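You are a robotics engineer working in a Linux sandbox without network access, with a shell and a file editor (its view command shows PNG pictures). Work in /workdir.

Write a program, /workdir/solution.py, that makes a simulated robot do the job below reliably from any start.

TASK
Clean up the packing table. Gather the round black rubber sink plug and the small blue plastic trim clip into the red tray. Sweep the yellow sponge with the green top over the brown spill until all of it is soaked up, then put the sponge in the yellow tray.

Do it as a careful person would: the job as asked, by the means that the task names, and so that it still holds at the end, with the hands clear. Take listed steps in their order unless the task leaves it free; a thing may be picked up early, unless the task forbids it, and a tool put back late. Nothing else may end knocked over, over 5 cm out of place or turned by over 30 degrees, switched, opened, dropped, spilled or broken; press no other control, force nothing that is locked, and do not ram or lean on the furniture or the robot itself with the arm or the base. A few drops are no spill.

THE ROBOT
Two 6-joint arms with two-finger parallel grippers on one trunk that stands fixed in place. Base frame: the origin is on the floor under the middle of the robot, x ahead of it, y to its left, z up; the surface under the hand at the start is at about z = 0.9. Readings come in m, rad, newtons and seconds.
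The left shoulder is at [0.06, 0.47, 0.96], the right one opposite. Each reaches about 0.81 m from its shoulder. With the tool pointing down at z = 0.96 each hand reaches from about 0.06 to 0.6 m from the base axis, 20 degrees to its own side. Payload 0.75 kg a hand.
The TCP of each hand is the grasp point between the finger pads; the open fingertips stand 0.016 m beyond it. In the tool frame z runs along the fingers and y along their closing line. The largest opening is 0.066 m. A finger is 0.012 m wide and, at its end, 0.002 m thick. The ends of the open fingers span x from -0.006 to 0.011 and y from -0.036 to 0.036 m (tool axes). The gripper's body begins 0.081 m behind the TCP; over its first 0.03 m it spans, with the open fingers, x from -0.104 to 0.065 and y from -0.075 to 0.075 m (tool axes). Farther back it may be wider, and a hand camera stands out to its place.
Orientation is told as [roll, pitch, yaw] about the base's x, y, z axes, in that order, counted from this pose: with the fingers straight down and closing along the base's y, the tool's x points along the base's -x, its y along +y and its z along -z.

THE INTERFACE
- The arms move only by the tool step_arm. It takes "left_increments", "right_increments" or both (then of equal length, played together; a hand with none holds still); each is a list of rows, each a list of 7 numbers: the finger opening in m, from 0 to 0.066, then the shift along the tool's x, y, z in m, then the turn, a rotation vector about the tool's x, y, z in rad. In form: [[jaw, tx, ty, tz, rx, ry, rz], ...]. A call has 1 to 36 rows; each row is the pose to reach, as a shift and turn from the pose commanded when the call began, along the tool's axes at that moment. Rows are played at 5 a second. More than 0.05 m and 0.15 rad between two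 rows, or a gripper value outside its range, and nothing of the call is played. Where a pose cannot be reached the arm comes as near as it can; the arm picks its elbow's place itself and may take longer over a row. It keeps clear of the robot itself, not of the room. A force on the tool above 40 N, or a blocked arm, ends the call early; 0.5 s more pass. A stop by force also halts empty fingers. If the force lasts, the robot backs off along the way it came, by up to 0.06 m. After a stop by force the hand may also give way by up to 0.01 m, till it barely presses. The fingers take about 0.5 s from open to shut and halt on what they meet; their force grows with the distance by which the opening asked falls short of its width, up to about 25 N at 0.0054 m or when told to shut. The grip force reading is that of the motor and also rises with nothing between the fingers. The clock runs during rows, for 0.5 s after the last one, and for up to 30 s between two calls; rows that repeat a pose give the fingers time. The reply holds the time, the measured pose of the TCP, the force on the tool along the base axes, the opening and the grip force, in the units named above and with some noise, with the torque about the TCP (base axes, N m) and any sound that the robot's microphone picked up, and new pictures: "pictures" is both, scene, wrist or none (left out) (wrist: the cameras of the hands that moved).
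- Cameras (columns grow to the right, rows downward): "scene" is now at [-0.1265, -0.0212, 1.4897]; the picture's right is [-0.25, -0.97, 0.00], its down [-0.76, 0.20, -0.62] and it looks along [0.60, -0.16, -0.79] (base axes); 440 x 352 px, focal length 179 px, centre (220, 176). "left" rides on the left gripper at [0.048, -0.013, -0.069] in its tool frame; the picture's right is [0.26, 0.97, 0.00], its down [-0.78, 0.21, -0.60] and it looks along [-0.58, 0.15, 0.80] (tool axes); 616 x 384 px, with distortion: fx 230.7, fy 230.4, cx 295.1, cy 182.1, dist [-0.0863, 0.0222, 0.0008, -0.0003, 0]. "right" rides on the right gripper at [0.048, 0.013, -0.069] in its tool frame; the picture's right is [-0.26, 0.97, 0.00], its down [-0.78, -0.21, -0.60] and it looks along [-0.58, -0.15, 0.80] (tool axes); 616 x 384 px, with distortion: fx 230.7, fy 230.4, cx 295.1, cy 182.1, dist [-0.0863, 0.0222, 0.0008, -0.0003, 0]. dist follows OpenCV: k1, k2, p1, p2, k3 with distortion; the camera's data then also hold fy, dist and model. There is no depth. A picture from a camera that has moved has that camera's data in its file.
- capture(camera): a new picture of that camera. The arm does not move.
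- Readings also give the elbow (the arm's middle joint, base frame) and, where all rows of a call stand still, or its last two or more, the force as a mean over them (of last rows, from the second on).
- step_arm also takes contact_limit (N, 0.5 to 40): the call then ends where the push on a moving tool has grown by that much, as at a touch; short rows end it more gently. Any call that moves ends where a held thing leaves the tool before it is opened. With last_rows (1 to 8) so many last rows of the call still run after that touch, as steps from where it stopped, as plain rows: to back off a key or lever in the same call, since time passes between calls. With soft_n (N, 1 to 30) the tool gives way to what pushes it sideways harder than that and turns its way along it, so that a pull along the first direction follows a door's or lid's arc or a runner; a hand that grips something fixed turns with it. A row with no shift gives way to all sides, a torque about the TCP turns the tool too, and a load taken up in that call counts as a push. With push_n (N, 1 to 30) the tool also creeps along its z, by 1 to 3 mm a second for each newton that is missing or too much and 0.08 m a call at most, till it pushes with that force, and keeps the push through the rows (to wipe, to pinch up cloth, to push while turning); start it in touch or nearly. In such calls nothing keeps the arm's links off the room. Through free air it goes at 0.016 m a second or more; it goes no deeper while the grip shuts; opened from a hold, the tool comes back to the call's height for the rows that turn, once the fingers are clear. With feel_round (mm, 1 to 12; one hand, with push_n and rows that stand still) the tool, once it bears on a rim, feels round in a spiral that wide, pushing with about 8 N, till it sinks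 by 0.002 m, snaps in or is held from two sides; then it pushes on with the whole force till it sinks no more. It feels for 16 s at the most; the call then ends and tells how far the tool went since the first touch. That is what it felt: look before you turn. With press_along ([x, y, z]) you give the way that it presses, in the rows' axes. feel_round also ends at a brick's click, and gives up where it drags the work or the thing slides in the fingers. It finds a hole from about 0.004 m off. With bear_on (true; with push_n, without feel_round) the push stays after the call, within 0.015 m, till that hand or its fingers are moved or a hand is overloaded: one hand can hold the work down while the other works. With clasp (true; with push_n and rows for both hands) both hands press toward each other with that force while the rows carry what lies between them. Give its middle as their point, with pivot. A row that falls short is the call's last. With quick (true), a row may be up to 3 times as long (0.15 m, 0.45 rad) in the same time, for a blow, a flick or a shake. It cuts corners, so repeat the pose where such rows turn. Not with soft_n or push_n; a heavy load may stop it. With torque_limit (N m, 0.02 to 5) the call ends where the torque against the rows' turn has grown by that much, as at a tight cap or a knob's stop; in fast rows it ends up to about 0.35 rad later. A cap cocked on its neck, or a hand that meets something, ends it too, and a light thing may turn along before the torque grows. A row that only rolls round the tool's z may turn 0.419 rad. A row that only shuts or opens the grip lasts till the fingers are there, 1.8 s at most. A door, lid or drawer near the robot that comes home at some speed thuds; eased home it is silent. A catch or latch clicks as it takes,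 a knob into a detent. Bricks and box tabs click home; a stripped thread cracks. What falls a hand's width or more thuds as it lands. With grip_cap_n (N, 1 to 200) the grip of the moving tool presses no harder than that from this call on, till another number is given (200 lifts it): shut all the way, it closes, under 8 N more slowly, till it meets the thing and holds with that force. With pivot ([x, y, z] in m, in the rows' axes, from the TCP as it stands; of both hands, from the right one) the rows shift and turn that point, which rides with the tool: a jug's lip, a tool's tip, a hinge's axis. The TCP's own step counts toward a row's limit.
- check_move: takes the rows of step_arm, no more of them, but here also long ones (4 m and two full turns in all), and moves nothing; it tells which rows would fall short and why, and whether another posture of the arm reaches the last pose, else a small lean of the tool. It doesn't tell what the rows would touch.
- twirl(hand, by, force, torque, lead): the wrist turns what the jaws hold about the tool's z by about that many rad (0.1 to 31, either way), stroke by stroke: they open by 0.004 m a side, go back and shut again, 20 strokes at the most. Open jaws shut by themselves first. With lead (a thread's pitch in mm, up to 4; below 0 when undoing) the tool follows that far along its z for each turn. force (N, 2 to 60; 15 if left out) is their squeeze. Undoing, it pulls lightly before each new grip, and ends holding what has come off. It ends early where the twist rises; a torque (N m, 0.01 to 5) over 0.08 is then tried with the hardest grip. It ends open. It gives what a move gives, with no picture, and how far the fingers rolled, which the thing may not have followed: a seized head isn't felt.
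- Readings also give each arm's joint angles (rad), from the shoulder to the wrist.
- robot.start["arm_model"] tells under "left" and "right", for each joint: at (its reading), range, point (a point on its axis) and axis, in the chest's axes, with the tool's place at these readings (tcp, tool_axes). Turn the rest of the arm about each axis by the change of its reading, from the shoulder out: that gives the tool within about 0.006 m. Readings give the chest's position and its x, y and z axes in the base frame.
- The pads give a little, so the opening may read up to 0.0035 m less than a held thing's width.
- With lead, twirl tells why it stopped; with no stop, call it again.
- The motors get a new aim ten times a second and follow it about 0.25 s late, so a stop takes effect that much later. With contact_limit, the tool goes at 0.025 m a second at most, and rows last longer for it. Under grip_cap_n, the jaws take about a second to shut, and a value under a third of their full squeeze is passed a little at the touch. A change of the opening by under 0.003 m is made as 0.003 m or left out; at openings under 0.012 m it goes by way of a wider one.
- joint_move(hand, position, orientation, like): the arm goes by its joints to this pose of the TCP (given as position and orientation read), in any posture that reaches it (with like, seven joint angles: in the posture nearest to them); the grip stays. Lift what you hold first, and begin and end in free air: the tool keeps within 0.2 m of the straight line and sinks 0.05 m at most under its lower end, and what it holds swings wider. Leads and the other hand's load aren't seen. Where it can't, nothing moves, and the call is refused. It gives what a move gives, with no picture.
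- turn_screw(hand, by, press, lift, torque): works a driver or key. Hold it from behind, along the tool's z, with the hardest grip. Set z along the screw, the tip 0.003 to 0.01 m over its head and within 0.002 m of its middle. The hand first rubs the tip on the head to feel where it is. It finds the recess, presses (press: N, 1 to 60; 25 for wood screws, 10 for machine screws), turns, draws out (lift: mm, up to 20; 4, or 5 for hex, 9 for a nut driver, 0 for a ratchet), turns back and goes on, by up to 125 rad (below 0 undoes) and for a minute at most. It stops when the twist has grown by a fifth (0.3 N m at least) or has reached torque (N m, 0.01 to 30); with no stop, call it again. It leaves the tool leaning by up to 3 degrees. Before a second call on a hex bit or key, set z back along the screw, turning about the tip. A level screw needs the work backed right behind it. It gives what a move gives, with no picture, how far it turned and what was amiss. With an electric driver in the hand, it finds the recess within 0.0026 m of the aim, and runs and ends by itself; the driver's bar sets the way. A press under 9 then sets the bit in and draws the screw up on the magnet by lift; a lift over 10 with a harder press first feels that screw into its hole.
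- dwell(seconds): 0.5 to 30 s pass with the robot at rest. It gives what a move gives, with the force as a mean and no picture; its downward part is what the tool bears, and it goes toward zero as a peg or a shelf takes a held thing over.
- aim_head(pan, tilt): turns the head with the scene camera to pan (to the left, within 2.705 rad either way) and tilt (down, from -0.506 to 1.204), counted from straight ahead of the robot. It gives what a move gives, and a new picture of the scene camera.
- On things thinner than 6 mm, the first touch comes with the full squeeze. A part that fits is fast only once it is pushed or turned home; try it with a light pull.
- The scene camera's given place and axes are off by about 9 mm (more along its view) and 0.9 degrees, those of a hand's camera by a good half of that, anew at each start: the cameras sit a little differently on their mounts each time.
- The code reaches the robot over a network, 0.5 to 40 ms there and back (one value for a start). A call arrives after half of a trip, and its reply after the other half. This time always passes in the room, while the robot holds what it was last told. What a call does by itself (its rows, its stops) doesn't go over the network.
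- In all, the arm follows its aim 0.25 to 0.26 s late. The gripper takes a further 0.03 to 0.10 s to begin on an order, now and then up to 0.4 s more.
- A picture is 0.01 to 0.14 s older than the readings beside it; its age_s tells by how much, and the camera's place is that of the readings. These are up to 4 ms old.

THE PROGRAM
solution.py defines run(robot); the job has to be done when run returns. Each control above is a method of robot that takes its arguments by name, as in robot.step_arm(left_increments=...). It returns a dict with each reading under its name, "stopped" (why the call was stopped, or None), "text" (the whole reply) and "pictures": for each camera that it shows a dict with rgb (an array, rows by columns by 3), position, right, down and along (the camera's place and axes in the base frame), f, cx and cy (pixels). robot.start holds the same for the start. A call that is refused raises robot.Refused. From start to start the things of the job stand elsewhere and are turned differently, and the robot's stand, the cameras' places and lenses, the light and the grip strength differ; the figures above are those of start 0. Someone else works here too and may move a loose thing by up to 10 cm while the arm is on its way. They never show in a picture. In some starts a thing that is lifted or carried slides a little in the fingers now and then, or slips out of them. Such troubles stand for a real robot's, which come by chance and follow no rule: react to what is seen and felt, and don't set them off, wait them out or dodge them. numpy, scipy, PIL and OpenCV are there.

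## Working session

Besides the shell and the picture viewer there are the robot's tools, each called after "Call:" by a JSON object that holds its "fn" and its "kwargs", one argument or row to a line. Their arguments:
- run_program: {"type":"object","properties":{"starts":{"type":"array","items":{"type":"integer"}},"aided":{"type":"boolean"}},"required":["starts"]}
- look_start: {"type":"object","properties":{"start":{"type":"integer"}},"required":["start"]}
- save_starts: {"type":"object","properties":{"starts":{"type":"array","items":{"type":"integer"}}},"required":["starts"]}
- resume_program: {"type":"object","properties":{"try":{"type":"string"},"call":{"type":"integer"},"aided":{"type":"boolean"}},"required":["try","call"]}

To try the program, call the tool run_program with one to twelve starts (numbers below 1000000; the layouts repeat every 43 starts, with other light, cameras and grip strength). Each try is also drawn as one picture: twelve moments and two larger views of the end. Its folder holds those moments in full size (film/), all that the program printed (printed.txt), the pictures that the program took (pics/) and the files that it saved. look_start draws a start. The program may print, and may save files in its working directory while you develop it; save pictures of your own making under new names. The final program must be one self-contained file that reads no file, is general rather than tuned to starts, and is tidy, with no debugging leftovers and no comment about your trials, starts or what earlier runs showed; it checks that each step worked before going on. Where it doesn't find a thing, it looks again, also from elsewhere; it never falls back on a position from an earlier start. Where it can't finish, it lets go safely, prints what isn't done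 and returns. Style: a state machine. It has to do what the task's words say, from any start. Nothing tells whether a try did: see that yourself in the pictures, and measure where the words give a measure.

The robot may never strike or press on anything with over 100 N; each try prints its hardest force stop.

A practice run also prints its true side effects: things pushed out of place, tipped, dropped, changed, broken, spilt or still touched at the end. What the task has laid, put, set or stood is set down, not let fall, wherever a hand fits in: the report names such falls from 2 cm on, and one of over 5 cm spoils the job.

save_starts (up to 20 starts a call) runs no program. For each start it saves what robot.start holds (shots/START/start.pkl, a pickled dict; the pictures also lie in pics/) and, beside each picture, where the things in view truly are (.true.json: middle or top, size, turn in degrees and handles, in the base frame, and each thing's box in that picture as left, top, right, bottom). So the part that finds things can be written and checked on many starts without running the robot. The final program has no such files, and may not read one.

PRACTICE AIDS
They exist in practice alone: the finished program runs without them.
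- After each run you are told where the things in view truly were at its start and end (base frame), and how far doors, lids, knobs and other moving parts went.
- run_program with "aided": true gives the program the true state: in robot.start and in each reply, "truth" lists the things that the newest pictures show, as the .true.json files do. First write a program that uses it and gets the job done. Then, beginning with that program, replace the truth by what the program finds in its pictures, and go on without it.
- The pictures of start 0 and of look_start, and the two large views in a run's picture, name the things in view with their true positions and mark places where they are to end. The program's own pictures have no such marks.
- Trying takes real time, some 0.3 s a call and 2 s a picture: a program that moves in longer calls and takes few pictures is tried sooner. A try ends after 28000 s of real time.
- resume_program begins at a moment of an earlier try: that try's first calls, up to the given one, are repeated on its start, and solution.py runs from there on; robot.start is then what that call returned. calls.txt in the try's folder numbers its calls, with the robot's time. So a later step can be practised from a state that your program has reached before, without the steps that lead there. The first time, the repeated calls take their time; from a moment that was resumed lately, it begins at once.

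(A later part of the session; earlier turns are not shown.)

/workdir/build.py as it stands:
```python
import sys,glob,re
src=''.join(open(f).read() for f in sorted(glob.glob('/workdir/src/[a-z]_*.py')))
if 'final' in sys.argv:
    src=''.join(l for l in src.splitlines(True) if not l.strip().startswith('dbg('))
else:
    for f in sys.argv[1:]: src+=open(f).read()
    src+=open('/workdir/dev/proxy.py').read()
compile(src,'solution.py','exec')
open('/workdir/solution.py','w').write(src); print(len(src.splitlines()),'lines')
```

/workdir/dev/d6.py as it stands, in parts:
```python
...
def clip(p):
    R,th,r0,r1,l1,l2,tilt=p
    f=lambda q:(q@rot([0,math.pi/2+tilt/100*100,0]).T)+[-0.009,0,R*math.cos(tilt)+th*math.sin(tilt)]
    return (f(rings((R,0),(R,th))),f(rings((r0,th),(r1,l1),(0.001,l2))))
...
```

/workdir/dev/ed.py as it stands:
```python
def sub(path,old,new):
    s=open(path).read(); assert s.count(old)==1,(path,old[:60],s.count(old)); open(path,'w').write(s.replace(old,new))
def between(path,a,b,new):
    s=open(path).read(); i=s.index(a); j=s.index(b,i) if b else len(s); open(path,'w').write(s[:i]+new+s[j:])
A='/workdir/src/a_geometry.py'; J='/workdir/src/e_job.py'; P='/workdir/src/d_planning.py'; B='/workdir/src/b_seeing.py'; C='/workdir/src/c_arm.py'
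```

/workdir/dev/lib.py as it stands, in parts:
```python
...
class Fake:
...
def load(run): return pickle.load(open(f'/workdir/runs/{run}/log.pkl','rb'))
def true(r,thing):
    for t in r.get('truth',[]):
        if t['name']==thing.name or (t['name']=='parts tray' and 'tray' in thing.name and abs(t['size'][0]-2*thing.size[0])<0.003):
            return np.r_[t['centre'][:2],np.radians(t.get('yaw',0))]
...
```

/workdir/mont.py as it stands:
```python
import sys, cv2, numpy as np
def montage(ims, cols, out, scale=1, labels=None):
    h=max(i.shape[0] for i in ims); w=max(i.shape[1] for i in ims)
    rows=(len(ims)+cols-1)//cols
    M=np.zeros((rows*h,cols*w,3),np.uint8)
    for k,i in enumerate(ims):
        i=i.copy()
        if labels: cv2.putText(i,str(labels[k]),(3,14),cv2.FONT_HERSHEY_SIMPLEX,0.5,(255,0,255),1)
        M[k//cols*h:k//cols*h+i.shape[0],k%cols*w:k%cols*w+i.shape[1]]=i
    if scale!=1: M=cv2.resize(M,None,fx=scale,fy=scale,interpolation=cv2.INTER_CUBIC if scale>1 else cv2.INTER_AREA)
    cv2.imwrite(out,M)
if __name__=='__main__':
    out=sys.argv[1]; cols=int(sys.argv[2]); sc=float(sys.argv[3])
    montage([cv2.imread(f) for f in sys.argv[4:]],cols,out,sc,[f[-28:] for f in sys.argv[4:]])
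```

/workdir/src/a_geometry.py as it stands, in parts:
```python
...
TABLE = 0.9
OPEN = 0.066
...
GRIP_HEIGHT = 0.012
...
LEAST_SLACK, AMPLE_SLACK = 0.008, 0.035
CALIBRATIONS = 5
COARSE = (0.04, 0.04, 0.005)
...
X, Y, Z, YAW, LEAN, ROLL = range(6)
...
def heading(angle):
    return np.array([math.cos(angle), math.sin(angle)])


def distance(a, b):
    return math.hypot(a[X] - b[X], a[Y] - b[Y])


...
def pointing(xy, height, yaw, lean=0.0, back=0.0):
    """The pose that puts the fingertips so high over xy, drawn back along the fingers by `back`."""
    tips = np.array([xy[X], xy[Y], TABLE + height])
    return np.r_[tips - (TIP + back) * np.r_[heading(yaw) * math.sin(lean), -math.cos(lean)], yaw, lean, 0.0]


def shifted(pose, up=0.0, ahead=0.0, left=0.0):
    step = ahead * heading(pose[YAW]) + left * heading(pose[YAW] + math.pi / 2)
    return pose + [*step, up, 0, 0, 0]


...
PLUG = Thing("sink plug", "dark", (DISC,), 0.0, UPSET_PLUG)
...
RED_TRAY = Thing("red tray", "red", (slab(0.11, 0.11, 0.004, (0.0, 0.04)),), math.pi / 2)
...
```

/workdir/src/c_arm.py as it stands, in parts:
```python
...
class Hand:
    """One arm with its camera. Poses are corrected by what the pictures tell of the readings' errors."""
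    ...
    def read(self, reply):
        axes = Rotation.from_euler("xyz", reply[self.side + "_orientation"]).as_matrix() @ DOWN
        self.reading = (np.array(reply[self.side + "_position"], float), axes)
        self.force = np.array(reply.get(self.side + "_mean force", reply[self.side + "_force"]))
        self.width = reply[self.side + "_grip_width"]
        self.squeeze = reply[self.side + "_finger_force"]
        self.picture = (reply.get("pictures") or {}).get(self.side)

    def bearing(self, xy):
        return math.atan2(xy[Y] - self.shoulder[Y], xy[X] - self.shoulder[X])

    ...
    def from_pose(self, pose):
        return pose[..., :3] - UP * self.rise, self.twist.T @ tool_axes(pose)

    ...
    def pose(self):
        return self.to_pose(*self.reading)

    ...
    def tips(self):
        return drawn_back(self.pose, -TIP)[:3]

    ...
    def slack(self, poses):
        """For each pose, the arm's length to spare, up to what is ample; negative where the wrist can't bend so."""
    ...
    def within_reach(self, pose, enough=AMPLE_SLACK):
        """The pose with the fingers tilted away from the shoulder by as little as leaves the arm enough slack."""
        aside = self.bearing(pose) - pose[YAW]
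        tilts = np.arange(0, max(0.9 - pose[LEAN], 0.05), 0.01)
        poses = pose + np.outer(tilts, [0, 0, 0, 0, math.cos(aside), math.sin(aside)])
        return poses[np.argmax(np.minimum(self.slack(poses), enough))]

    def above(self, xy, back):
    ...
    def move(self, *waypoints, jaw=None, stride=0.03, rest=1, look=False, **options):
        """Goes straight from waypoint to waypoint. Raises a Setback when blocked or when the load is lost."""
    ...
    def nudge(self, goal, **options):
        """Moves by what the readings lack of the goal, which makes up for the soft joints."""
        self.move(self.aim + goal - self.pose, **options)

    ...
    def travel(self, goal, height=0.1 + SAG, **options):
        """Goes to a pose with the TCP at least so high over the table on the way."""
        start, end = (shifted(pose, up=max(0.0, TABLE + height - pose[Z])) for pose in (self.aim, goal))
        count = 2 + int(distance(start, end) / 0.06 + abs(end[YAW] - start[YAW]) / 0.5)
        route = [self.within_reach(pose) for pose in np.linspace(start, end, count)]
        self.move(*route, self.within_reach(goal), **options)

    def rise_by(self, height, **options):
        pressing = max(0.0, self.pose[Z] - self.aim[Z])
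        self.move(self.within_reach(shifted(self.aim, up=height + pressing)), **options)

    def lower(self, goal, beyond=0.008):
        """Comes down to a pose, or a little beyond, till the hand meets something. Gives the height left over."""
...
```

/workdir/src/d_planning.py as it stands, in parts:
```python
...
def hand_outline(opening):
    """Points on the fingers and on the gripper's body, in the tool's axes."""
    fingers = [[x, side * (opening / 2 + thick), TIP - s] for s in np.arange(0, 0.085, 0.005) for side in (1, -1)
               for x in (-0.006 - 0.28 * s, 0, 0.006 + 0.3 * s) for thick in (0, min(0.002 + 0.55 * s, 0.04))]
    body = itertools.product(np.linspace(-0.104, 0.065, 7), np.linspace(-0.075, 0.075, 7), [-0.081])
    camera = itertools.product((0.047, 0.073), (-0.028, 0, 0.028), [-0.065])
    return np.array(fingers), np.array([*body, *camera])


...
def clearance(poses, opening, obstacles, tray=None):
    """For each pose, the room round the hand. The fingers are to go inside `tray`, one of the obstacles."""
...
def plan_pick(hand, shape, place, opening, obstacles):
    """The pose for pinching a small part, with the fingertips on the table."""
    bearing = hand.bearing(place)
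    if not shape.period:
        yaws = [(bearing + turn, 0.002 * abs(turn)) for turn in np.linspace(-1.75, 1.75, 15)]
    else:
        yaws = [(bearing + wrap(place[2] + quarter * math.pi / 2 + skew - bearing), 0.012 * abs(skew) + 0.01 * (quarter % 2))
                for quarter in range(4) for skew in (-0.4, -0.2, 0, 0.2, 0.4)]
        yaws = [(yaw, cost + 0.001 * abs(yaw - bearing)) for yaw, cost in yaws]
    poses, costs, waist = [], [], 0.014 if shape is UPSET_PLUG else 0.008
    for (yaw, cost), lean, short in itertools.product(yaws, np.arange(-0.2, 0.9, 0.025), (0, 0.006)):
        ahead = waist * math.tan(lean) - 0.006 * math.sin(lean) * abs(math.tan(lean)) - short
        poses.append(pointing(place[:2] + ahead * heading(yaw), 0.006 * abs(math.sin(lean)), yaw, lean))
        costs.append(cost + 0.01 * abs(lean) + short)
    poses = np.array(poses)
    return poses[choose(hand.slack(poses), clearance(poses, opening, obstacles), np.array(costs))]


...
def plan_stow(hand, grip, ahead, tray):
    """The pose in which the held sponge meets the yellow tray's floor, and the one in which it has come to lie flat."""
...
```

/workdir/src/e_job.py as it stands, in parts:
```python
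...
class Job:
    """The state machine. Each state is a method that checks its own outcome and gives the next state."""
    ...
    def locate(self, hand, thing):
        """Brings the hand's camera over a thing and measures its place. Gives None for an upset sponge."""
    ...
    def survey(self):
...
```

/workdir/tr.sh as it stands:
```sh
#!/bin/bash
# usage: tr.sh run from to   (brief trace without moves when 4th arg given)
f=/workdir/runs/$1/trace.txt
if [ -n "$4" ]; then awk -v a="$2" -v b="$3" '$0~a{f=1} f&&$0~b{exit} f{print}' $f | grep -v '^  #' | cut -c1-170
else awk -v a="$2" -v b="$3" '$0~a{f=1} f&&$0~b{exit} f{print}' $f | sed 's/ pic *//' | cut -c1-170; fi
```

```bash
cd /workdir && ./tr.sh 043_start21 'STATE SURVEY' 'STATE SET_DOWN' | head -60; cat dev/lib.py
```

```text
STATE SURVEY
  #1 l t=4.6 n=20 p=[0.2214, 0.4709, 1.119] o=[-0.012, -0.011, -0.498] F=[8.78, -0.88, 7.63] w=0.066 ff=0.0
    calibrate left 2 [-0.0005  0.0004  0.0009] 0.0004
  #2 r t=8.6 n=17 p=[0.2215, -0.4712, 1.1397] o=[0.009, -0.003, 0.496] F=[8.46, 0.89, 6.71] w=0.066 ff=0.2
    calibrate right 1 [ 0.0019 -0.0014  0.    ] 0.0003
  #3 aim_head {'pan': 0.0, 'tilt': 0.8}
    head {'red tray': array([0.49  , 0.1604, 0.    ]), 'yellow tray': array([ 0.5577, -0.1615,  1.3963]), 'sponge': array([ 0.4283, -0.2681,  1.5708]), 'sink plug': array
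STATE FIND_PART
  #4 l t=13.8 n=17 p=[0.4572, 0.1865, 1.0859] o=[-0.01, -0.126, -0.625] F=[-17.08, 12.38, -11.9] w=0.066 ff=0.1
    calibrate left 3 [-0.0006  0.0005  0.0011] 0.0005
    fit red tray [0.5006 0.1644 1.5846] err [ 3.2 -3.1] 0.0082 match 0.93 misfit 0.52 shown 1.00 belied 0.00
    see red tray  [0.5006 0.1644 1.5846] twist [ 3.2 -3.1 -0. ] rise 0.0082
    calibrate left 4 [-0.0006  0.0005  0.0011] 0.0005
    in tray sink plug []
  #5 l t=16.4 n=9 p=[0.4818, 0.0407, 1.025] o=[-0.094, -0.454, -0.75] F=[-18.02, 16.96, -7.34] w=0.066 ff=0.0
    calibrate left 5 [-0.0004  0.0004  0.0012] 0.0005
    fit sink plug [ 0.547  -0.0165 -0.0191] err [-0.9  0. ] -0.0037 match 0.96 misfit 0.46 shown 0.93 belied 0.07
    see sink plug  [ 0.547  -0.0165 -0.0191] twist [ 2.3 -3.1  0. ] rise 0.0044
STATE PICK_PART
    choose: slack 0.0334 room 0.0110 cost 0.0087
  #6 l t=19.5 n=12 p=[0.4865, 0.0014, 0.9764] o=[-0.089, -0.741, -0.224] F=[3.6, -5.5, 6.6] w=0.066 ff=0.0
    fit sink plug [ 0.5562 -0.0135  0.0898] err [-1.1 -0.4] -0.0026 match 0.96 misfit 0.43 shown 0.96 belied 0.04
    see sink plug  [ 0.5562 -0.0135  0.0898] twist [ 1.2 -3.5  0.1] rise 0.0018
    choose: slack 0.0253 room 0.0110 cost 0.0087
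  #7 l t=21.0 n=4 p=[0.5202, -0.0047, 0.9443] o=[-0.058, -0.719, -0.234] F=[-16.2, 20.9, -2.7] w=0.066 ff=0.1
    fit sink plug [ 0.6368 -0.0133  1.5881] err [-0.3  0.3] -0.0026 match 0.86 misfit 0.31 shown 0.97 belied 0.03
    see sink plug  [ 0.6368 -0.0133  1.5881] twist [ 0.9 -3.3  0.1] rise -0.0008
SETBACK the sink plug is not where it was
  #8 l t=22.3 n=3 p=[0.5207, -0.0048, 0.9745] o=[-0.05, -0.738, -0.258] F=[0.2, 0.1, -7.2] w=0.066 ff=0.1
STATE FIND_PART
  #9 l t=25.8 n=15 p=[0.464, 0.1881, 1.0675] o=[-0.052, -0.091, -0.597] F=[-0.37, -0.7, -8.53] w=0.066 ff=0.0
    fit red tray [0.4979 0.1631 1.5849] err [1.9 0.6] 0.0082 match 0.92 misfit 0.44 shown 1.00 belied 0.00
    see red tray  [0.4979 0.1631 1.5849] twist [ 2.9 -2.7  0. ] rise 0.0074
    in tray sink plug []
  #10 l t=28.3 n=9 p=[0.5587, 0.0547, 1.0146] o=[-0.094, -0.661, -0.635] F=[-4.0, 3.4, 1.6] w=0.066 ff=0.1
    fit sink plug [ 0.6391 -0.0175  0.0232] err [-1.2 -0.3] -0.0039 match 0.95 misfit 0.49 shown 0.94 belied 0.06
    see sink plug  [ 0.6391 -0.0175  0.0232] twist [ 1.7 -3.   0. ] rise 0.0034
STATE PICK_PART
SETBACK it lies out of reach
STATE FIND_PART
  #11 l t=30.8 n=9 p=[0.4672, 0.1843, 1.069] o=[-0.067, -0.094, -0.605] F=[18.63, -13.28, 7.04] w=0.066 ff=0.1
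    fit red tray [0.4948 0.1626 1.5876] err [0.9 1. ] 0.0032 match 0.96 misfit 0.41 shown 1.00 belied 0.00
    see red tray  [0.4948 0.1626 1.5876] twist [ 2.6 -2.   0. ] rise 0.0066
    in tray sink plug []
  #12 l t=33.7 n=11 p=[0.5593, 0.0505, 1.0129] o=[-0.082, -0.661, -0.648] F=[-15.9, 12.5, -2.8] w=0.066 ff=0.0
    fit sink plug [ 0.6372 -0.0187  0.007 ] err [-1.1 -0.7] -0.0033 match 0.94 misfit 0.41 shown 0.94 belied 0.06
    see sink plug  [ 0.6372 -0.0187  0.007 ] twist [ 1.4 -2.7  0. ] rise 0.0034
STATE PICK_PART
    choose: slack 0.0088 room 0.0005 cost 0.0147
  #13 l t=35.8 n=7 p=[0.5811, 0.0305, 0.9709] o=[-0.084, -0.861, -0.639] F=[2.0, -0.7, 5.2] w=0.066 ff=0.1
    fit sink plug [ 0.6367 -0.0166 -0.0964] err [-1.2 -0.4] -0.0041 match 0.95 misfit 0.44 shown 0.99 belied 0.01
    see sink plug  [ 0.6367 -0.0166 -0.0964] twist [ 0.2 -3.   0.1] rise -0.0007
SETBACK it lies out of reach
  #14 l t=37.2 n=3 p=[0.5784, 0.0312, 0.9819] o=[-0.081, -0.822, -0.646] F=[-7.1, 7.4, -6.7] w=0.066 ff=0.1
STATE FIND_PART
  #15 l t=40.1 n=12 p=[0.4617, 0.1864, 1.0688] o=[-0.046, -0.07, -0.612] F=[-1.18, 0.22, -8.61] w=0.066 ff=0.1
    fit red tray [0.4977 0.1629 1.5843] err [2.5 0.2] 0.0077 match 0.93 misfit 0.42 shown 0.99 belied 0.01
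    see red tray  [0.4977 0.1629 1.5843] twist [ 2.7 -2.8  0. ] rise 0.0070
    in tray sink plug []
  #16 l t=43.2 n=12 p=[0.556, 0.0519, 1.0114] o=[-0.098, -0.648, -0.639] F=[-16.4, 15.1, -4.4] w=0.066 ff=0.0
import sys,pickle,glob; sys.path.insert(0,'/workdir')
for f in sorted(glob.glob('/workdir/src/[a-z]_*.py')): exec(compile(open(f).read(),f,'exec'))
from mont import montage
np.set_printoptions(precision=4,suppress=True,linewidth=200)
def dbg(*a): pass
class Fake:
    def __init__(s,log): s.start=log[0][2]
def load(run): return pickle.load(open(f'/workdir/runs/{run}/log.pkl','rb'))
def true(r,thing):
    for t in r.get('truth',[]):
        if t['name']==thing.name or (t['name']=='parts tray' and 'tray' in thing.name and abs(t['size'][0]-2*thing.size[0])<0.003):
            return np.r_[t['centre'][:2],np.radians(t.get('yaw',0))]
S=(0,1,2,4,5,6,7,8,9,10,11,12)
def overlay(pic,v,th,f,half=110,z=2):
    b=min(candidates(v,th)[:3],key=lambda b:distance(b.place,f.place)); u,w=b.contour.mean(0).astype(int)
    im=np.ascontiguousarray(np.pad(pic['rgb'],((half,half),(half,half),(0,0)))[w:w+2*half,u:u+2*half,::-1]); im=cv2.resize(im,None,fx=z,fy=z,interpolation=cv2.INTER_CUBIC)
    for part in th.placed(f.place):
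        sil=v.silhouette(part,f.error); px=cv2.projectPoints(np.c_[sil,np.ones(len(sil))],np.zeros(3),np.zeros(3),v.lens,v.dist)[0][:,0]
        cv2.polylines(im,[np.round(((px-[u-half,w-half])+0.5)*z-0.5).astype(np.int32)],True,(0,0,255),1)
    for e in v.edge(b.contour,len(th.parts)==1): cv2.circle(im,tuple(np.round((e-[u-half,w-half]+0.5)*z-0.5).astype(int)),0,(255,0,0))
    return im
```

View /workdir/tmp/a.png

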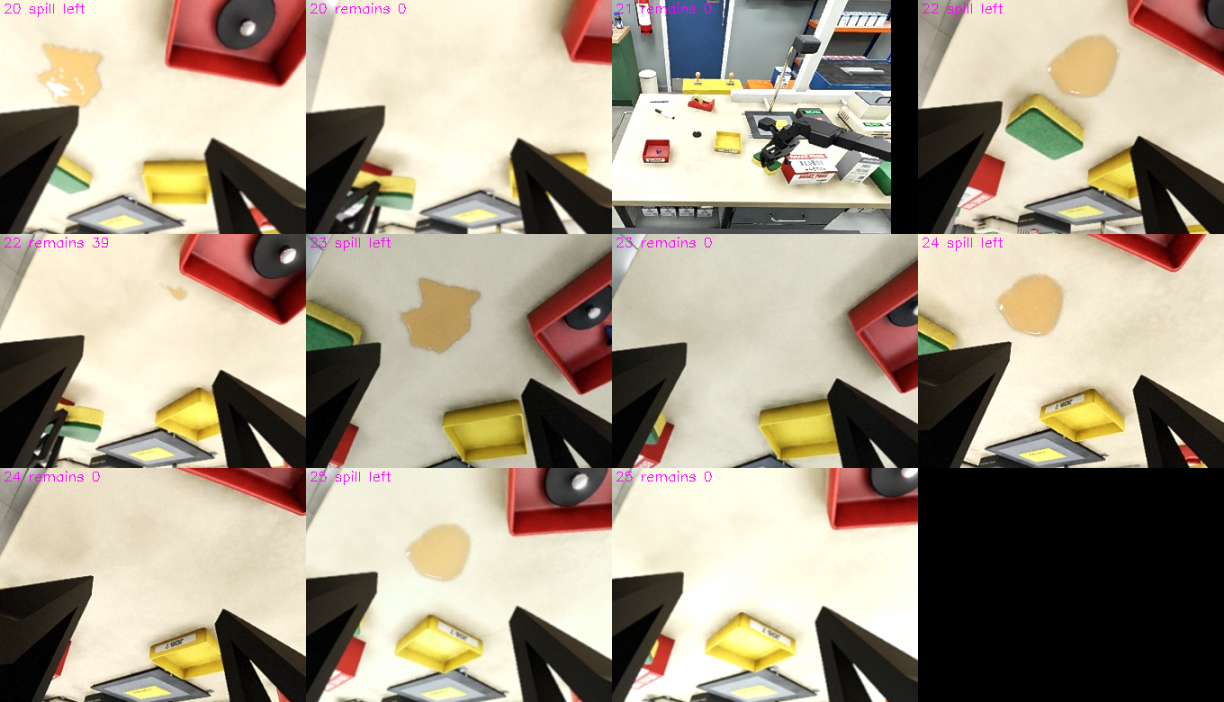

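```bash
cd /workdir && grep -h "head {" runs/043_start22/trace.txt; grep -h "see red tray" runs/043_start22/trace.txt | tail -2; ./tr.sh 043_start21 'STATE MAP_SPILL' 'STATE FIND_SPONGE'; cat > tmp/reach.py <<'E'
exec(open('/workdir/dev/lib.py').read())
import json
log=load('043_start21'); h=Hand(Fake(log),'left')
print(h.shoulder,h.upper_arm,h.forearm,h.length)
ds=[]
for f in sorted(glob.glob('/workdir/shots/*/pics/*scene.true.json')):
    t=json.load(open(f)); t=t if isinstance(t,list) else t.get('things',t)
    row={}
    for o in t:
        if o['name'] in('sink plug','trim clip'):
            c=o.get('centre') or o.get('middle'); row[o['name']]=(round(distance(c,h.shoulder),3),c[:2])
    print(f.split('/')[3],row)
E
python3 tmp/reach.py; grep -l "not where it was" runs/*/printed.txt | wc -l; ls runs | wc -l; grep -h "not where it was" runs/*/printed.txt | sort | uniq -c
```

```text
  #3 aim_head {'pan': 0.0, 'tilt': 0.8}
    head {'red tray': array([0.4239, 0.0543, 0.3491]), 'yellow tray': array([ 0.6346, -0.162 ,  0.1745]), 'sponge': array([ 0.4477, -0.1772,  0.    ]), 'sink plug': array([0.6545, 0.1658, 0.    ]), 'brake pad box': array([ 0.4725, -0.4285,  2.2689])}
  #67 aim_head {'pan': 0.0, 'tilt': 0.8}
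    see red tray  [0.4296 0.0839 0.4603] twist [-2.3  0.8 -0.1] rise 0.0031
    see red tray  [0.4252 0.0769 0.4696] twist [-4.3  0.8 -0.1] rise 0.0057
STATE MAP_SPILL
  #61 l t=135.2 n=13 p=[0.2228, 0.4712, 1.1128] o=[-0.046, -0.003, -0.502] F=[9.1, -0.93, 7.21] w=0.066 ff=0.1
  #62 r t=140.0 n=21 p=[0.2213, -0.4694, 1.1344] o=[-0.033, 0.023, 0.503] F=[7.63, 1.78, 5.79] w=0.066 ff=0.1
    calibrate right 4 [ 0.0021 -0.0011  0.    ] 0.0003
  #63 aim_head {'pan': 0.0, 'tilt': 0.8}
    spill None [ 0.3693 -0.1093] [0.068 0.084] 1019
  #64 l t=146.3 n=23 p=[0.3328, -0.0357, 1.0488] o=[-0.024, -0.408, -1.065] F=[-10.98, 20.12, -9.49] w=0.066 ff=0.1
  #65 l t=149.9 n=15 p=[0.3322, 0.2674, 1.0908] o=[-0.04, -0.005, -1.0] F=[11.67, -9.52, 5.83] w=0.066 ff=0.1
  #66 r t=153.8 n=17 p=[0.3603, -0.1235, 1.0635] o=[-0.035, 0.04, 0.859] F=[-11.17, -13.76, -8.17] w=0.066 ff=0.0
    calibrate right 5 [ 0.0021 -0.0012  0.0004] 0.0003
    spill right [ 0.3816 -0.1095] [0.072 0.094] 1117
    fit red tray [0.5133 0.1687 1.5628] err [0. 1.] 0.0006 match 0.96 misfit 0.17 shown 0.91 belied 0.07
    see red tray  [0.5133 0.1687 1.5628] twist [ 3.2  0.8 -0. ] rise 0.0046
[0.06 0.47 0.96] 0.30589661652264155 0.299959213894156 0.19971987883032577
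0 {'sink plug': (0.582, [0.507, 0.098])}
1 {'trim clip': (0.431, [0.464, 0.32]), 'sink plug': (0.487, [0.496, 0.253])}
10 {'trim clip': (0.342, [0.369, 0.324]), 'sink plug': (0.616, [0.631, 0.24])}
11 {'trim clip': (0.499, [0.481, 0.203]), 'sink plug': (0.654, [0.66, 0.209])}
12 {'trim clip': (0.34, [0.317, 0.248]), 'sink plug': (0.67, [0.571, 0.037])}
13 {'trim clip': (0.353, [0.262, 0.181]), 'sink plug': (0.526, [0.51, 0.198])}
14 {'sink plug': (0.638, [0.572, 0.09])}
15 {'trim clip': (0.538, [0.352, 0.018]), 'sink plug': (0.562, [0.545, 0.186])}
16 {'sink plug': (0.544, [0.563, 0.264])}
17 {'trim clip': (0.319, [0.336, 0.311]), 'sink plug': (0.628, [0.627, 0.201])}
18 {'trim clip': (0.444, [0.31, 0.103]), 'sink plug': (0.639, [0.642, 0.207])}
19 {'trim clip': (0.434, [0.483, 0.371]), 'sink plug': (0.566, [0.503, 0.118])}
2 {'trim clip': (0.458, [0.452, 0.233]), 'sink plug': (0.518, [0.47, 0.154])}
3 {'trim clip': (0.365, [0.403, 0.346]), 'sink plug': (0.663, [0.665, 0.199])}
4 {'trim clip': (0.498, [0.366, 0.077]), 'sink plug': (0.591, [0.579, 0.187])}
5 {'trim clip': (0.44, [0.381, 0.169]), 'sink plug': (0.437, [0.463, 0.301])}
6 {'trim clip': (0.385, [0.384, 0.262]), 'sink plug': (0.56, [0.578, 0.256])}
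7 {'trim clip': (0.415, [0.378, 0.203]), 'sink plug': (0.556, [0.526, 0.167])}
8 {'trim clip': (0.509, [0.497, 0.209]), 'sink plug': (0.669, [0.665, 0.185])}
9 {'trim clip': (0.485, [0.403, 0.127]), 'sink plug': (0.593, [0.615, 0.261])}
25
159
      1 10 roll SETBACK the sponge is not where it was
      1 11 spin SETBACK the sponge is not where it was
      1 3 drag SETBACK the sponge is not where it was
      1 4 roll SETBACK the sponge is not where it was
      1 5 spin SETBACK the sponge is not where it was
      1 6 drag SETBACK the sponge is not where it was
      1 7 roll SETBACK the sponge is not where it was
      1 8 spin SETBACK the sponge is not where it was
      1 9 drag SETBACK the sponge is not where it was
      6 FIND_TRAY: the yellow tray is not where it was
     16 FREE_SPONGE: the sponge is not where it was
      9 PICK_PART: the sink plug is not where it was
      6 PICK_PART: the trim clip is not where it was
      2 SET_DOWN_PART: the red tray is not where it was
      1 STOW_SPONGE: the yellow tray is not where it was
      1 drag 11(0.03,0.00) 11(0.02,0.00) 12(0.01,-0.02) m9 | roll 11(-0.01,-0.01) 45(0.33,0.05) 12(-0.00,-0.06) m5 | 2 spin SETBACK the sponge is not where it was
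      1 level ([-16, 49], 69) level ([22, 56], 64) level ([1, 67], 87) STOW_SPONGE: the yellow tray is not where it was
      1 plain 18 17 0 | roll 0 | drop 15 0 | 3 plain SETBACK the sponge is not where it was
```

```bash
cd /workdir && cat dev/proxy.py | head -60; cat dev/exp16.py; cat dev/side.py
```

```text
import pickle as _pk
np.set_printoptions(precision=4,suppress=True,linewidth=220)
_trace=[]
def dbg(*a): _trace.append(' '.join(str(x) for x in a))
class Proxy:
    def __init__(s,robot): s._r=robot; s.start=robot.start; s.Refused=robot.Refused; s.log=[('start',{},dict(robot.start))]
    def __getattr__(s,n):
        f=getattr(s._r,n)
        def g(**k):
            r=f(**k); s.log.append((n,k,dict(r)))
            side='left' if 'left_increments' in k else 'right' if 'right_increments' in k else None
            if side:
                ex={a:b for a,b in k.items() if 'incr' not in a}
                short=[r[a] for a in r if 'out of reach' in a or 'sound' in a or 'hear' in a]
                dbg(f"  #{len(s.log)-1} {side[0]} t={r['t']:.1f} n={len(k[side+'_increments'])} p={r[side+'_position']} o={r[side+'_orientation']} F={r.get(side+'_mean force',r[side+'_force'])} w={r[side+'_grip_width']} ff={r[side+'_finger_force']} {'pic' if ex.pop('pictures',0) else ''} {ex or ''} {r['stopped'] or ''} {short or ''}")
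            else: dbg(f"  #{len(s.log)-1} {n} {k}")
            return r
        return g
    def dump(s):
        _pk.dump(s.log,open('log.pkl','wb')); open('trace.txt','w').write('\n'.join(_trace)+'\n')
_main=run
def run(robot):
    p=Proxy(robot)
    try: _main(p)
    finally: p.dump()

_wipe,_stow=plan_wipe,plan_stow
def run(robot):
    global plan_wipe,plan_stow
    job=Job(robot); job.goals=['spill',SPONGE]
    rng=np.random.default_rng(int(robot.start['left_position'][0]*1e4)+SEED); n=[0]; off=rng.choice([-1,1])*rng.uniform(0.012,0.018); keep=[[0],[0,1],[3,4],[4]][rng.integers(4)]
    print('off %.3f'%off,keep)
    def plan_wipe(*a):
        n[0]+=1; s=_wipe(*a)
        return [s[min(k,len(s)-1)] for k in keep] if n[0]==1 else s
    def plan_stow(*a): return [shifted(p,ahead=off) for p in _stow(*a)]
    job.run()
SEED=1;DROPS=2
```

```bash
cd /workdir && cat > dev/exp17.py <<'E'

def run(robot):
    job=Job(robot); job.survey(); h=job.left
    tray=job.locate(h,RED_TRAY)
    plug=job.locate(h,PLUG)
    xy=np.array([0.60,0.30]); yaw=h.bearing(xy)
    for lean in (0.8,0.95,1.05,1.15):
        g=pointing(xy,0.006*math.sin(lean),yaw,lean)
        h.travel(shifted(g,up=0.07),height=0.09)
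        h.nudge(shifted(g,up=0.055))
        left=h.lower(g)
        print('lean',lean,'read',h.pose[LEAN].round(3),'left %.4f'%left,'tips',(h.tips[Z]-TABLE).round(4),'force',h.force,'model room',clearance(h.pose[None],OPEN,{}).round(4))
        h.move(look=True)
        h.rise_by(0.07)
    xy=np.array([0.72,0.30]); yaw=h.bearing(xy)
    g=pointing(xy,0.06,yaw,0.85); h.travel(g,height=0.09)
    origin,axes=h.sent
    for far in np.arange(0.06,0.11,0.003):
        p=shifted(g,ahead=far); pos,ax=h.from_pose(p)
        r=robot.check_move(left_increments=[[0.066,*(axes.T@(pos-origin)).tolist(),0,0,0]])
        print('%.3f slack %.4f'%(far,h.slack(p[None])[0]),r['text'][:150].replace('\n',' '))
E
python3 build.py dev/exp17.py
```

```text
1440 lines
```

Call:
{"fn": "run_program", "kwargs": {
  "starts": [21],
  "aided": true
}}

```text
start 21: the program crashed; ended at 43 s after 27 calls; force stops 0; side effects: none; picture: runs/044_start21/film.png
truly, at the start (base frame, m): trim clip middle [0.38, 0.125, 0.909], turned -7.0 degrees; parts tray middle [0.488, 0.161, 0.92], turned -89.0 degrees; sink plug middle [0.538, -0.017, 0.91], turned 109.0 degrees; sponge middle [0.432, -0.273, 0.916]; parts tray middle [0.562, -0.161, 0.915], turned -98.0 degrees; brake pad box middle [0.38, -0.45, 0.937], turned -86.0 degrees
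truly, at the end (base frame, m): parts tray middle [0.488, 0.161, 0.92], turned -89.0 degrees; sink plug middle [0.538, -0.017, 0.91], turned 109.0 degrees; sponge middle [0.432, -0.273, 0.916]; parts tray middle [0.562, -0.161, 0.915], turned -98.0 degrees; marker pen middle [0.801, 0.164, 0.909], turned 55.0 degrees; brake pad box middle [0.38, -0.45, 0.937], turned -86.0 degrees; fuel filter box middle [0.38, -0.63, 0.97], turned -98.0 degrees; pen middle [0.94, 0.214, 0.905], turned 95.0 degrees; oil filter box middle [0.447, 0.238, 0.532], turned -90.0 degrees; oil filter box middle [0.447, 0.136, 0.532], turned -92.0 degrees
lean 0.8 read 0.81 left 0.0084 tips 0.0128 force [-11.7   3.2   9.7] model room [0.0157]
Traceback (most recent call last):
  File "solution.py", line 1439, in run
    try: _main(p)
         ~~~~~^^^
  File "solution.py", line 1403, in run
    left=h.lower(g)
  File "solution.py", line 611, in lower
    self.nudge(self.within_reach(shifted(goal, up=left - step), enough), rest=2)
    ~~~~~~~~~~^^^^^^^^^^^^^^^^^^^^^^^^^^^^^^^^^^^^^^^^^^^^^^^^^^^^^^^^^^^^^^^^^^
  File "solution.py", line 574, in nudge
    self.move(self.aim + goal - self.pose, **options)
    ~~~~~~~~~^^^^^^^^^^^^^^^^^^^^^^^^^^^^^^^^^^^^^^^^
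  File "solution.py", line 570, in move
    raise Setback(f"the {self.side} arm was stopped on its way")
<run_path>.Setback: the left arm was stopped on its way
```

```bash
cd /workdir && tail -26 runs/044_start21/trace.txt | cut -c1-220; python3 - <<'E'
import pickle
l=pickle.load(open('/workdir/runs/044_start21/log.pkl','rb'))
print(l[-1][2]['text'][:900]); print(l[0][2]['arm_model']['left']['range'])
E
```

```text
    calibrate left 4 [-0.0004  0.0004  0.0012] 0.0004
    fit sink plug [ 0.5467 -0.0165 -0.0265] err [-0.8  0. ] -0.0036 match 0.96 misfit 0.48 shown 0.93 belied 0.07
    see sink plug  [ 0.5467 -0.0165 -0.0265] twist [ 2.4 -2.9  0. ] rise 0.0046
  #6 l t=19.9 n=15 p=[0.5891, 0.301, 0.9704] o=[-0.094, -0.738, -0.242] F=[15.0, -5.9, 1.4] w=0.066 ff=0.0 pic   
  #7 l t=20.8 n=2 p=[0.5894, 0.3045, 0.9638] o=[-0.077, -0.763, -0.25] F=[16.5, -3.4, -0.3] w=0.066 ff=0.0 pic   
  #8 l t=21.9 n=3 p=[0.5886, 0.3049, 0.9609] o=[-0.075, -0.77, -0.249] F=[12.02, -3.43, 2.15] w=0.066 ff=0.2 pic   
  #9 l t=23.1 n=3 p=[0.5885, 0.3033, 0.9601] o=[-0.08, -0.782, -0.253] F=[3.06, -1.04, 4.23] w=0.066 ff=0.0 pic   
  #10 l t=24.2 n=3 p=[0.5883, 0.3044, 0.9479] o=[-0.07, -0.756, -0.251] F=[-9.92, 4.28, 0.3] w=0.066 ff=0.1 pic   
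  #11 l t=25.3 n=3 p=[0.5904, 0.3016, 0.9422] o=[-0.077, -0.766, -0.256] F=[2.79, -1.56, 5.85] w=0.066 ff=0.0 pic   
  #12 l t=26.4 n=3 p=[0.5895, 0.3018, 0.9318] o=[-0.077, -0.766, -0.256] F=[3.56, -1.55, 6.38] w=0.066 ff=0.1 pic   
  #13 l t=27.6 n=3 p=[0.588, 0.3034, 0.9215] o=[-0.073, -0.765, -0.253] F=[3.15, -1.61, 6.45] w=0.066 ff=0.1 pic   
  #14 l t=28.7 n=3 p=[0.5892, 0.3035, 0.9195] o=[-0.079, -0.768, -0.25] F=[-10.37, 1.16, 8.58] w=0.066 ff=0.0 pic   
  #15 l t=29.8 n=3 p=[0.59, 0.3034, 0.9192] o=[-0.079, -0.772, -0.249] F=[-9.69, 1.82, 13.32] w=0.0657 ff=0.0 pic   
  #16 l t=30.8 n=2 p=[0.59, 0.3035, 0.9192] o=[-0.077, -0.772, -0.251] F=[-11.7, 3.2, 9.7] w=0.0657 ff=0.0 pic   
    lowered, off [ 0.0009  0.0001  0.0084 -0.      0.01   -0.0006]
  #17 l t=31.5 n=1 p=[0.59, 0.3035, 0.9192] o=[-0.077, -0.772, -0.251] F=[-11.91, 3.0, 8.78] w=0.0657 ff=0.0 pic   
  #18 l t=32.8 n=4 p=[0.5885, 0.305, 0.9702] o=[-0.073, -0.709, -0.251] F=[-1.5, 0.0, -9.6] w=0.066 ff=0.1 pic   
  #19 l t=34.4 n=5 p=[0.5883, 0.3038, 0.9675] o=[-0.115, -0.88, -0.215] F=[16.6, -4.7, -0.3] w=0.066 ff=0.1 pic   
  #20 l t=35.3 n=2 p=[0.5884, 0.3046, 0.9641] o=[-0.089, -0.918, -0.229] F=[16.3, -2.8, -2.6] w=0.066 ff=0.0 pic   
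  #21 l t=36.4 n=3 p=[0.587, 0.3034, 0.9624] o=[-0.089, -0.927, -0.237] F=[11.12, -1.92, 1.18] w=0.066 ff=0.1 pic   
  #22 l t=37.5 n=3 p=[0.5865, 0.3031, 0.9612] o=[-0.097, -0.931, -0.229] F=[2.56, 1.38, 3.89] w=0.066 ff=0.0 pic   
  #23 l t=38.7 n=3 p=[0.5859, 0.304, 0.9493] o=[-0.086, -0.906, -0.239] F=[-7.31, 0.95, 2.17] w=0.066 ff=0.1 pic   
  #24 l t=39.8 n=3 p=[0.5887, 0.3029, 0.9422] o=[-0.092, -0.911, -0.234] F=[-0.16, 1.1, 4.75] w=0.066 ff=0.1 pic   
  #25 l t=40.9 n=3 p=[0.5896, 0.3041, 0.933] o=[-0.086, -0.915, -0.232] F=[2.83, 1.88, 3.38] w=0.066 ff=0.1 pic   
  #26 l t=42.1 n=3 p=[0.5874, 0.3039, 0.9239] o=[-0.077, -0.911, -0.241] F=[2.24, 2.1, 2.47] w=0.066 ff=0.0 pic   
  #27 l t=42.8 n=3 p=[0.5874, 0.3039, 0.9196] o=[-0.082, -0.904, -0.237] F=[-0.8, 0.9, 1.5] w=0.066 ff=0.1 pic   ["row 1 (row 1: the arm can't take that pose from this posture; short by 0.005 m and 0.0 rad)"]
t: 42.8
left_position: [0.5874, 0.3039, 0.9196]
left_orientation: [-0.082, -0.904, -0.237]
left_force: [-0.8, 0.9, 1.5]
left_torque: [0.07, -0.01, -0.1]
left_grip_width: 0.066
left_finger_force: 0.1
left_joint angles: [0.291, 0.339, 0.0, 1.878, 1.117, 0.044, -1.084]
left_elbow: [0.2092, 0.4249, 1.2232]
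left hand out of reach, approached as far as the arm can: row 1 (row 1: the arm can't take that pose from this posture; short by 0.005 m and 0.0 rad)
right_position: [0.2188, -0.4718, 1.1399]
right_orientation: [0.009, -0.007, 0.496]
right_force: [2.6, 0.0, 0.6]
right_torque: [-0.01, -0.04, -0.03]
right_grip_width: 0.066
right_finger_force: 0.0
right_joint angles: [-0.024, -0.614, 0.0, 1.845, 0.012, 1.909, -0.518]
right_elbow: [-0.064, -0.4671, 1.2391]
left joints allow a turn about the tool's z of: [2.094, -4.712]
chest position: [-0.0, -0.0, 0.96]
chest axes: [[1.0, 0.0, 0.0], [0.0, 1.0,
[[-3.05433, 3.05433], [-1.81514, 1.22173], [0.0, 0.0], [0.03491, 3.10669], [-3.05433, 3.05433], [-1.8326, 2.19911], [-3.05433, 3.05433]]
```

```bash
cd /workdir && sed -i 's/xy=np.array(\[0.60,0.30\])/xy=np.array([0.74,0.30])/; s/for lean in (0.8,0.95,1.05,1.15)/for lean in (0.7,0.85,0.95,1.0,1.05,1.12)/' dev/exp17.py && python3 build.py dev/exp17.py
```

```text
1440 lines
```

Call:
{"fn": "run_program", "kwargs": {
  "starts": [21],
  "aided": true
}}

```text
start 21: the program crashed; ended at 111 s after 88 calls; force stops 0; side effects: none; picture: runs/045_start21/film.png
truly, at the start (base frame, m): trim clip middle [0.38, 0.125, 0.909], turned -7.0 degrees; parts tray middle [0.488, 0.161, 0.92], turned -89.0 degrees; sink plug middle [0.538, -0.017, 0.91], turned 109.0 degrees; sponge middle [0.432, -0.273, 0.916]; parts tray middle [0.562, -0.161, 0.915], turned -98.0 degrees; brake pad box middle [0.38, -0.45, 0.937], turned -86.0 degrees
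truly, at the end (base frame, m): parts tray middle [0.488, 0.161, 0.92], turned -89.0 degrees; sink plug middle [0.538, -0.017, 0.91], turned 109.0 degrees; sponge middle [0.432, -0.273, 0.916]; parts tray middle [0.562, -0.161, 0.915], turned -98.0 degrees; marker pen middle [0.801, 0.164, 0.909], turned 55.0 degrees; pen middle [0.94, 0.214, 0.905], turned 95.0 degrees; brake pad box middle [0.38, -0.45, 0.937], turned -86.0 degrees; fuel filter box middle [0.38, -0.63, 0.97], turned -98.0 degrees; tape dispenser middle [0.891, -0.042, 0.936], turned 66.0 degrees
lean 0.7 read 0.716 left 0.0082 tips 0.0122 force [18.4 -5.1 10. ] model room [0.0253]
lean 0.85 read 0.864 left 0.0087 tips 0.0134 force [15.  -3.1 10. ] model room [0.0105]
lean 0.95 read 0.96 left 0.0089 tips 0.0139 force [-23.6   4.1   8.4] model room [0.0004]
lean 1.0 read 1.008 left 0.0089 tips 0.014 force [-13.2   4.7   8.5] model room [-0.0047]
lean 1.05 read 1.066 left 0.0088 tips 0.0142 force [-6.5  0.2  7.8] model room [-0.0106]
lean 1.12 read 1.137 left 0.0123 tips 0.0179 force [ 5.1 -0.6  5.8] model room [-0.0143]
Traceback (most recent call last):
  File "solution.py", line 1439, in run
    try: _main(p)
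         ~~~~~^^^
  File "solution.py", line 1406, in run
    h.rise_by(0.07)
    ~~~~~~~~~^^^^^^
  File "solution.py", line 599, in rise_by
    self.move(self.within_reach(shifted(self.aim, up=height + pressing)), **options)
    ~~~~~~~~~^^^^^^^^^^^^^^^^^^^^^^^^^^^^^^^^^^^^^^^^^^^^^^^^^^^^^^^^^^^^^^^^^^^^^^^
  File "solution.py", line 570, in move
    raise Setback(f"the {self.side} arm was stopped on its way")
<run_path>.Setback: the left arm was stopped on its way
```

```bash
cd /workdir && cp -r src tmp/src_ctx6 && python3 - <<'E'
exec(open('/workdir/dev/ed.py').read())
sub(A,"CALIBRATIONS = 5","MOST_LEAN = 1.0\nCALIBRATIONS = 5")
sub(P,'''    body = itertools.product(np.linspace(-0.104, 0.065, 7), np.linspace(-0.075, 0.075, 7), [-0.081])
    camera = itertools.product((0.047, 0.073), (-0.028, 0, 0.028), [-0.065])
    return np.array(fingers), np.array([*body, *camera])''','''    body = itertools.product(np.linspace(-0.104, 0.06, 7), np.linspace(-0.075, 0.075, 7), [-0.081])
    camera = [[x, y, z] for x, z in ((0.052, -0.065), (0.073, -0.1)) for y in (-0.028, 0, 0.028)]
    return np.array(fingers), np.array([*body, *camera])''')
sub(P,"np.arange(-0.2, 0.9, 0.025), (0, 0.006)):","np.linspace(-0.2, MOST_LEAN, 49), (0, 0.006, 0.011)):")
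sub(C,'''        """The pose with the fingers tilted away from the shoulder by as little as leaves the arm enough slack."""
        aside = self.bearing(pose) - pose[YAW]
        tilts = np.arange(0, max(0.9 - pose[LEAN], 0.05), 0.01)
        poses = pose + np.outer(tilts, [0, 0, 0, 0, math.cos(aside), math.sin(aside)])
        return poses[np.argmax(np.minimum(self.slack(poses), enough))]
''','''        """The pose tilted away from the shoulder, and if need be drawn in, by as little as leaves the arm enough slack."""
        bearing = self.bearing(pose)
        tilts = np.arange(0, max(0.9 - pose[LEAN], 0.05), 0.01)
        poses = pose + np.outer(tilts, [0, 0, 0, 0, math.cos(bearing - pose[YAW]), math.sin(bearing - pose[YAW])])
        slack = np.minimum(self.slack(poses), enough)
        lack = np.clip(LEAST_SLACK - slack.max(), 0, 0.04)
        return poses[np.argmax(slack)] - np.r_[lack * heading(bearing), 0, 0, 0, 0]
''')
E
cat > tmp/reach2.py <<'E'
exec(open('/workdir/dev/lib.py').read())
def dbg(*a): print('      ',*a,end='')
log=load('043_start21'); h=Hand(Fake(log),'left'); r=Hand(Fake(log),'right')
for d in np.arange(0.66,0.81,0.01):
    xy=h.shoulder[:2]+d*heading(-0.6)
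    try: g=plan_pick(h,PLUG,np.r_[xy,0],OPEN,{}); print(' plug %.2f lean %.2f yaw-b %.2f'%(d,g[LEAN],g[YAW]+0.6))
    except Setback as e: print(d,e)
for lean in (0.2,0.45):
  for turn in (0,0.4,0.78):
    for d in np.arange(0.66,0.81,0.02):
        xy=r.shoulder[:2]+d*heading(0.5); grip=pointing([0.4,-0.2],GRIP_HEIGHT+0.006*math.sin(lean),0.5,lean)
        try: t,f=plan_stow(r,grip,0.005,np.r_[xy,0.5+turn]); print(' tray %.2f turn %.2f grip %.2f tilt %.2f yaw-b %.2f'%(d,turn,lean,f[LEAN]-lean,f[YAW]-0.5))
        except Setback as e: print(round(d,2),e); break
E
python3 tmp/reach2.py
```

```text
           calibrate left 1 [-0.0006  0.0002  0.0008] 0.0004           calibrate right 0 [-0.0179  0.0044  0.0243] 0.0129           choose: slack 0.0350 room 0.0470 cost 0.0052 plug 0.66 lean 0.52 yaw-b -0.00
           choose: slack 0.0350 room 0.0430 cost 0.0057 plug 0.67 lean 0.57 yaw-b 0.00
           choose: slack 0.0350 room 0.0388 cost 0.0063 plug 0.68 lean 0.62 yaw-b -0.00
           choose: slack 0.0350 room 0.0345 cost 0.0067 plug 0.69 lean 0.67 yaw-b -0.00
           choose: slack 0.0350 room 0.0301 cost 0.0072 plug 0.70 lean 0.72 yaw-b 0.00
           choose: slack 0.0346 room 0.0257 cost 0.0077 plug 0.71 lean 0.77 yaw-b 0.00
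           choose: slack 0.0350 room 0.0189 cost 0.0085 plug 0.72 lean 0.85 yaw-b -0.00
           choose: slack 0.0350 room 0.0143 cost 0.0090 plug 0.73 lean 0.90 yaw-b -0.00
           choose: slack 0.0290 room 0.0120 cost 0.0093 plug 0.74 lean 0.93 yaw-b 0.00
           choose: slack 0.0191 room 0.0120 cost 0.0093 plug 0.75 lean 0.93 yaw-b -0.00
           choose: slack 0.0092 room 0.0120 cost 0.0093 plug 0.76 lean 0.93 yaw-b -0.00
           choose: slack 0.0096 room 0.0051 cost 0.0100 plug 0.77 lean 1.00 yaw-b 0.00
           choose: slack 0.0106 room 0.0051 cost 0.0210 plug 0.78 lean 1.00 yaw-b 0.00
0.7900000000000001 it lies out of reach
0.8000000000000002 it lies out of reach
0.8100000000000002 it lies out of reach
           choose: slack 0.0350 room 0.0055 cost 0.0045 tray 0.66 turn 0.00 grip 0.20 tilt 0.30 yaw-b 0.00
           choose: slack 0.0350 room 0.0055 cost 0.0060 tray 0.68 turn 0.00 grip 0.20 tilt 0.40 yaw-b 0.00
           choose: slack 0.0350 room 0.0027 cost 0.0075 tray 0.70 turn 0.00 grip 0.20 tilt 0.50 yaw-b 0.00
           choose: slack 0.0350 room 0.0011 cost 0.0090 tray 0.72 turn 0.00 grip 0.20 tilt 0.60 yaw-b 0.00
           choose: slack 0.0299 room -0.0000 cost 0.0101 tray 0.74 turn 0.00 grip 0.20 tilt 0.68 yaw-b 0.00
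           choose: slack 0.0102 room -0.0000 cost 0.0101 tray 0.76 turn 0.00 grip 0.20 tilt 0.68 yaw-b 0.00
0.78 it lies out of reach
           choose: slack 0.0350 room 0.0055 cost 0.0055 tray 0.66 turn 0.40 grip 0.20 tilt 0.35 yaw-b 0.40
           choose: slack 0.0340 room 0.0041 cost 0.0070 tray 0.68 turn 0.40 grip 0.20 tilt 0.45 yaw-b 0.40
           choose: slack 0.0350 room 0.0022 cost 0.0088 tray 0.70 turn 0.40 grip 0.20 tilt 0.58 yaw-b 0.40
           choose: slack 0.0321 room -0.0000 cost 0.0103 tray 0.72 turn 0.40 grip 0.20 tilt 0.68 yaw-b 0.40
           choose: slack 0.0125 room -0.0000 cost 0.0103 tray 0.74 turn 0.40 grip 0.20 tilt 0.68 yaw-b 0.40
           choose: slack 0.0081 room -0.0040 cost 0.0102 tray 0.76 turn 0.40 grip 0.20 tilt 0.68 yaw-b 0.14
0.78 it lies out of reach
           choose: slack 0.0350 room 0.0017 cost 0.0045 tray 0.66 turn 0.78 grip 0.20 tilt 0.30 yaw-b -0.01
           choose: slack 0.0320 room -0.0002 cost 0.0056 tray 0.68 turn 0.78 grip 0.20 tilt 0.38 yaw-b -0.01
           choose: slack 0.0350 room -0.0018 cost 0.0075 tray 0.70 turn 0.78 grip 0.20 tilt 0.50 yaw-b -0.01
           choose: slack 0.0274 room -0.0022 cost 0.0083 tray 0.72 turn 0.78 grip 0.20 tilt 0.55 yaw-b -0.01
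           choose: slack 0.0125 room -0.0029 cost 0.0086 tray 0.74 turn 0.78 grip 0.20 tilt 0.58 yaw-b -0.01
           choose: slack 0.0102 room -0.0061 cost 0.0101 tray 0.76 turn 0.78 grip 0.20 tilt 0.68 yaw-b -0.01
0.78 it lies out of reach
           choose: slack 0.0350 room 0.0067 cost 0.0008 tray 0.66 turn 0.00 grip 0.45 tilt 0.05 yaw-b 0.00
           choose: slack 0.0350 room 0.0055 cost 0.0023 tray 0.68 turn 0.00 grip 0.45 tilt 0.15 yaw-b 0.00
           choose: slack 0.0350 room 0.0037 cost 0.0038 tray 0.70 turn 0.00 grip 0.45 tilt 0.25 yaw-b 0.00
           choose: slack 0.0350 room 0.0026 cost 0.0053 tray 0.72 turn 0.00 grip 0.45 tilt 0.35 yaw-b 0.00
           choose: slack 0.0337 room -0.0000 cost 0.0068 tray 0.74 turn 0.00 grip 0.45 tilt 0.45 yaw-b 0.00
           choose: slack 0.0140 room -0.0000 cost 0.0068 tray 0.76 turn 0.00 grip 0.45 tilt 0.45 yaw-b 0.00
           choose: slack 0.0094 room -0.0030 cost 0.0083 tray 0.78 turn 0.00 grip 0.45 tilt 0.55 yaw-b 0.00
0.8 it lies out of reach
           choose: slack 0.0346 room 0.0055 cost 0.0017 tray 0.66 turn 0.40 grip 0.45 tilt 0.10 yaw-b 0.40
           choose: slack 0.0336 room 0.0055 cost 0.0032 tray 0.68 turn 0.40 grip 0.45 tilt 0.20 yaw-b 0.40
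           choose: slack 0.0350 room 0.0027 cost 0.0051 tray 0.70 turn 0.40 grip 0.45 tilt 0.33 yaw-b 0.40
           choose: slack 0.0350 room -0.0000 cost 0.0070 tray 0.72 turn 0.40 grip 0.45 tilt 0.45 yaw-b 0.40
           choose: slack 0.0159 room -0.0000 cost 0.0070 tray 0.74 turn 0.40 grip 0.45 tilt 0.45 yaw-b 0.40
           choose: slack 0.0097 room -0.0028 cost 0.0073 tray 0.76 turn 0.40 grip 0.45 tilt 0.48 yaw-b 0.27
           choose: slack 0.0094 room -0.0074 cost 0.0083 tray 0.78 turn 0.40 grip 0.45 tilt 0.55 yaw-b 0.01
0.8 it lies out of reach
           choose: slack 0.0350 room 0.0031 cost 0.0008 tray 0.66 turn 0.78 grip 0.45 tilt 0.05 yaw-b -0.01
           choose: slack 0.0350 room 0.0006 cost 0.0023 tray 0.68 turn 0.78 grip 0.45 tilt 0.15 yaw-b -0.01
           choose: slack 0.0323 room -0.0013 cost 0.0034 tray 0.70 turn 0.78 grip 0.45 tilt 0.23 yaw-b -0.01
           choose: slack 0.0350 room -0.0025 cost 0.0053 tray 0.72 turn 0.78 grip 0.45 tilt 0.35 yaw-b -0.01
           choose: slack 0.0211 room -0.0031 cost 0.0056 tray 0.74 turn 0.78 grip 0.45 tilt 0.38 yaw-b -0.01
           choose: slack 0.0099 room -0.0047 cost 0.0064 tray 0.76 turn 0.78 grip 0.45 tilt 0.43 yaw-b -0.01
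           choose: slack 0.0129 room -0.0087 cost 0.0086 tray 0.78 turn 0.78 grip 0.45 tilt 0.58 yaw-b -0.01
0.8 it lies out of reach
```

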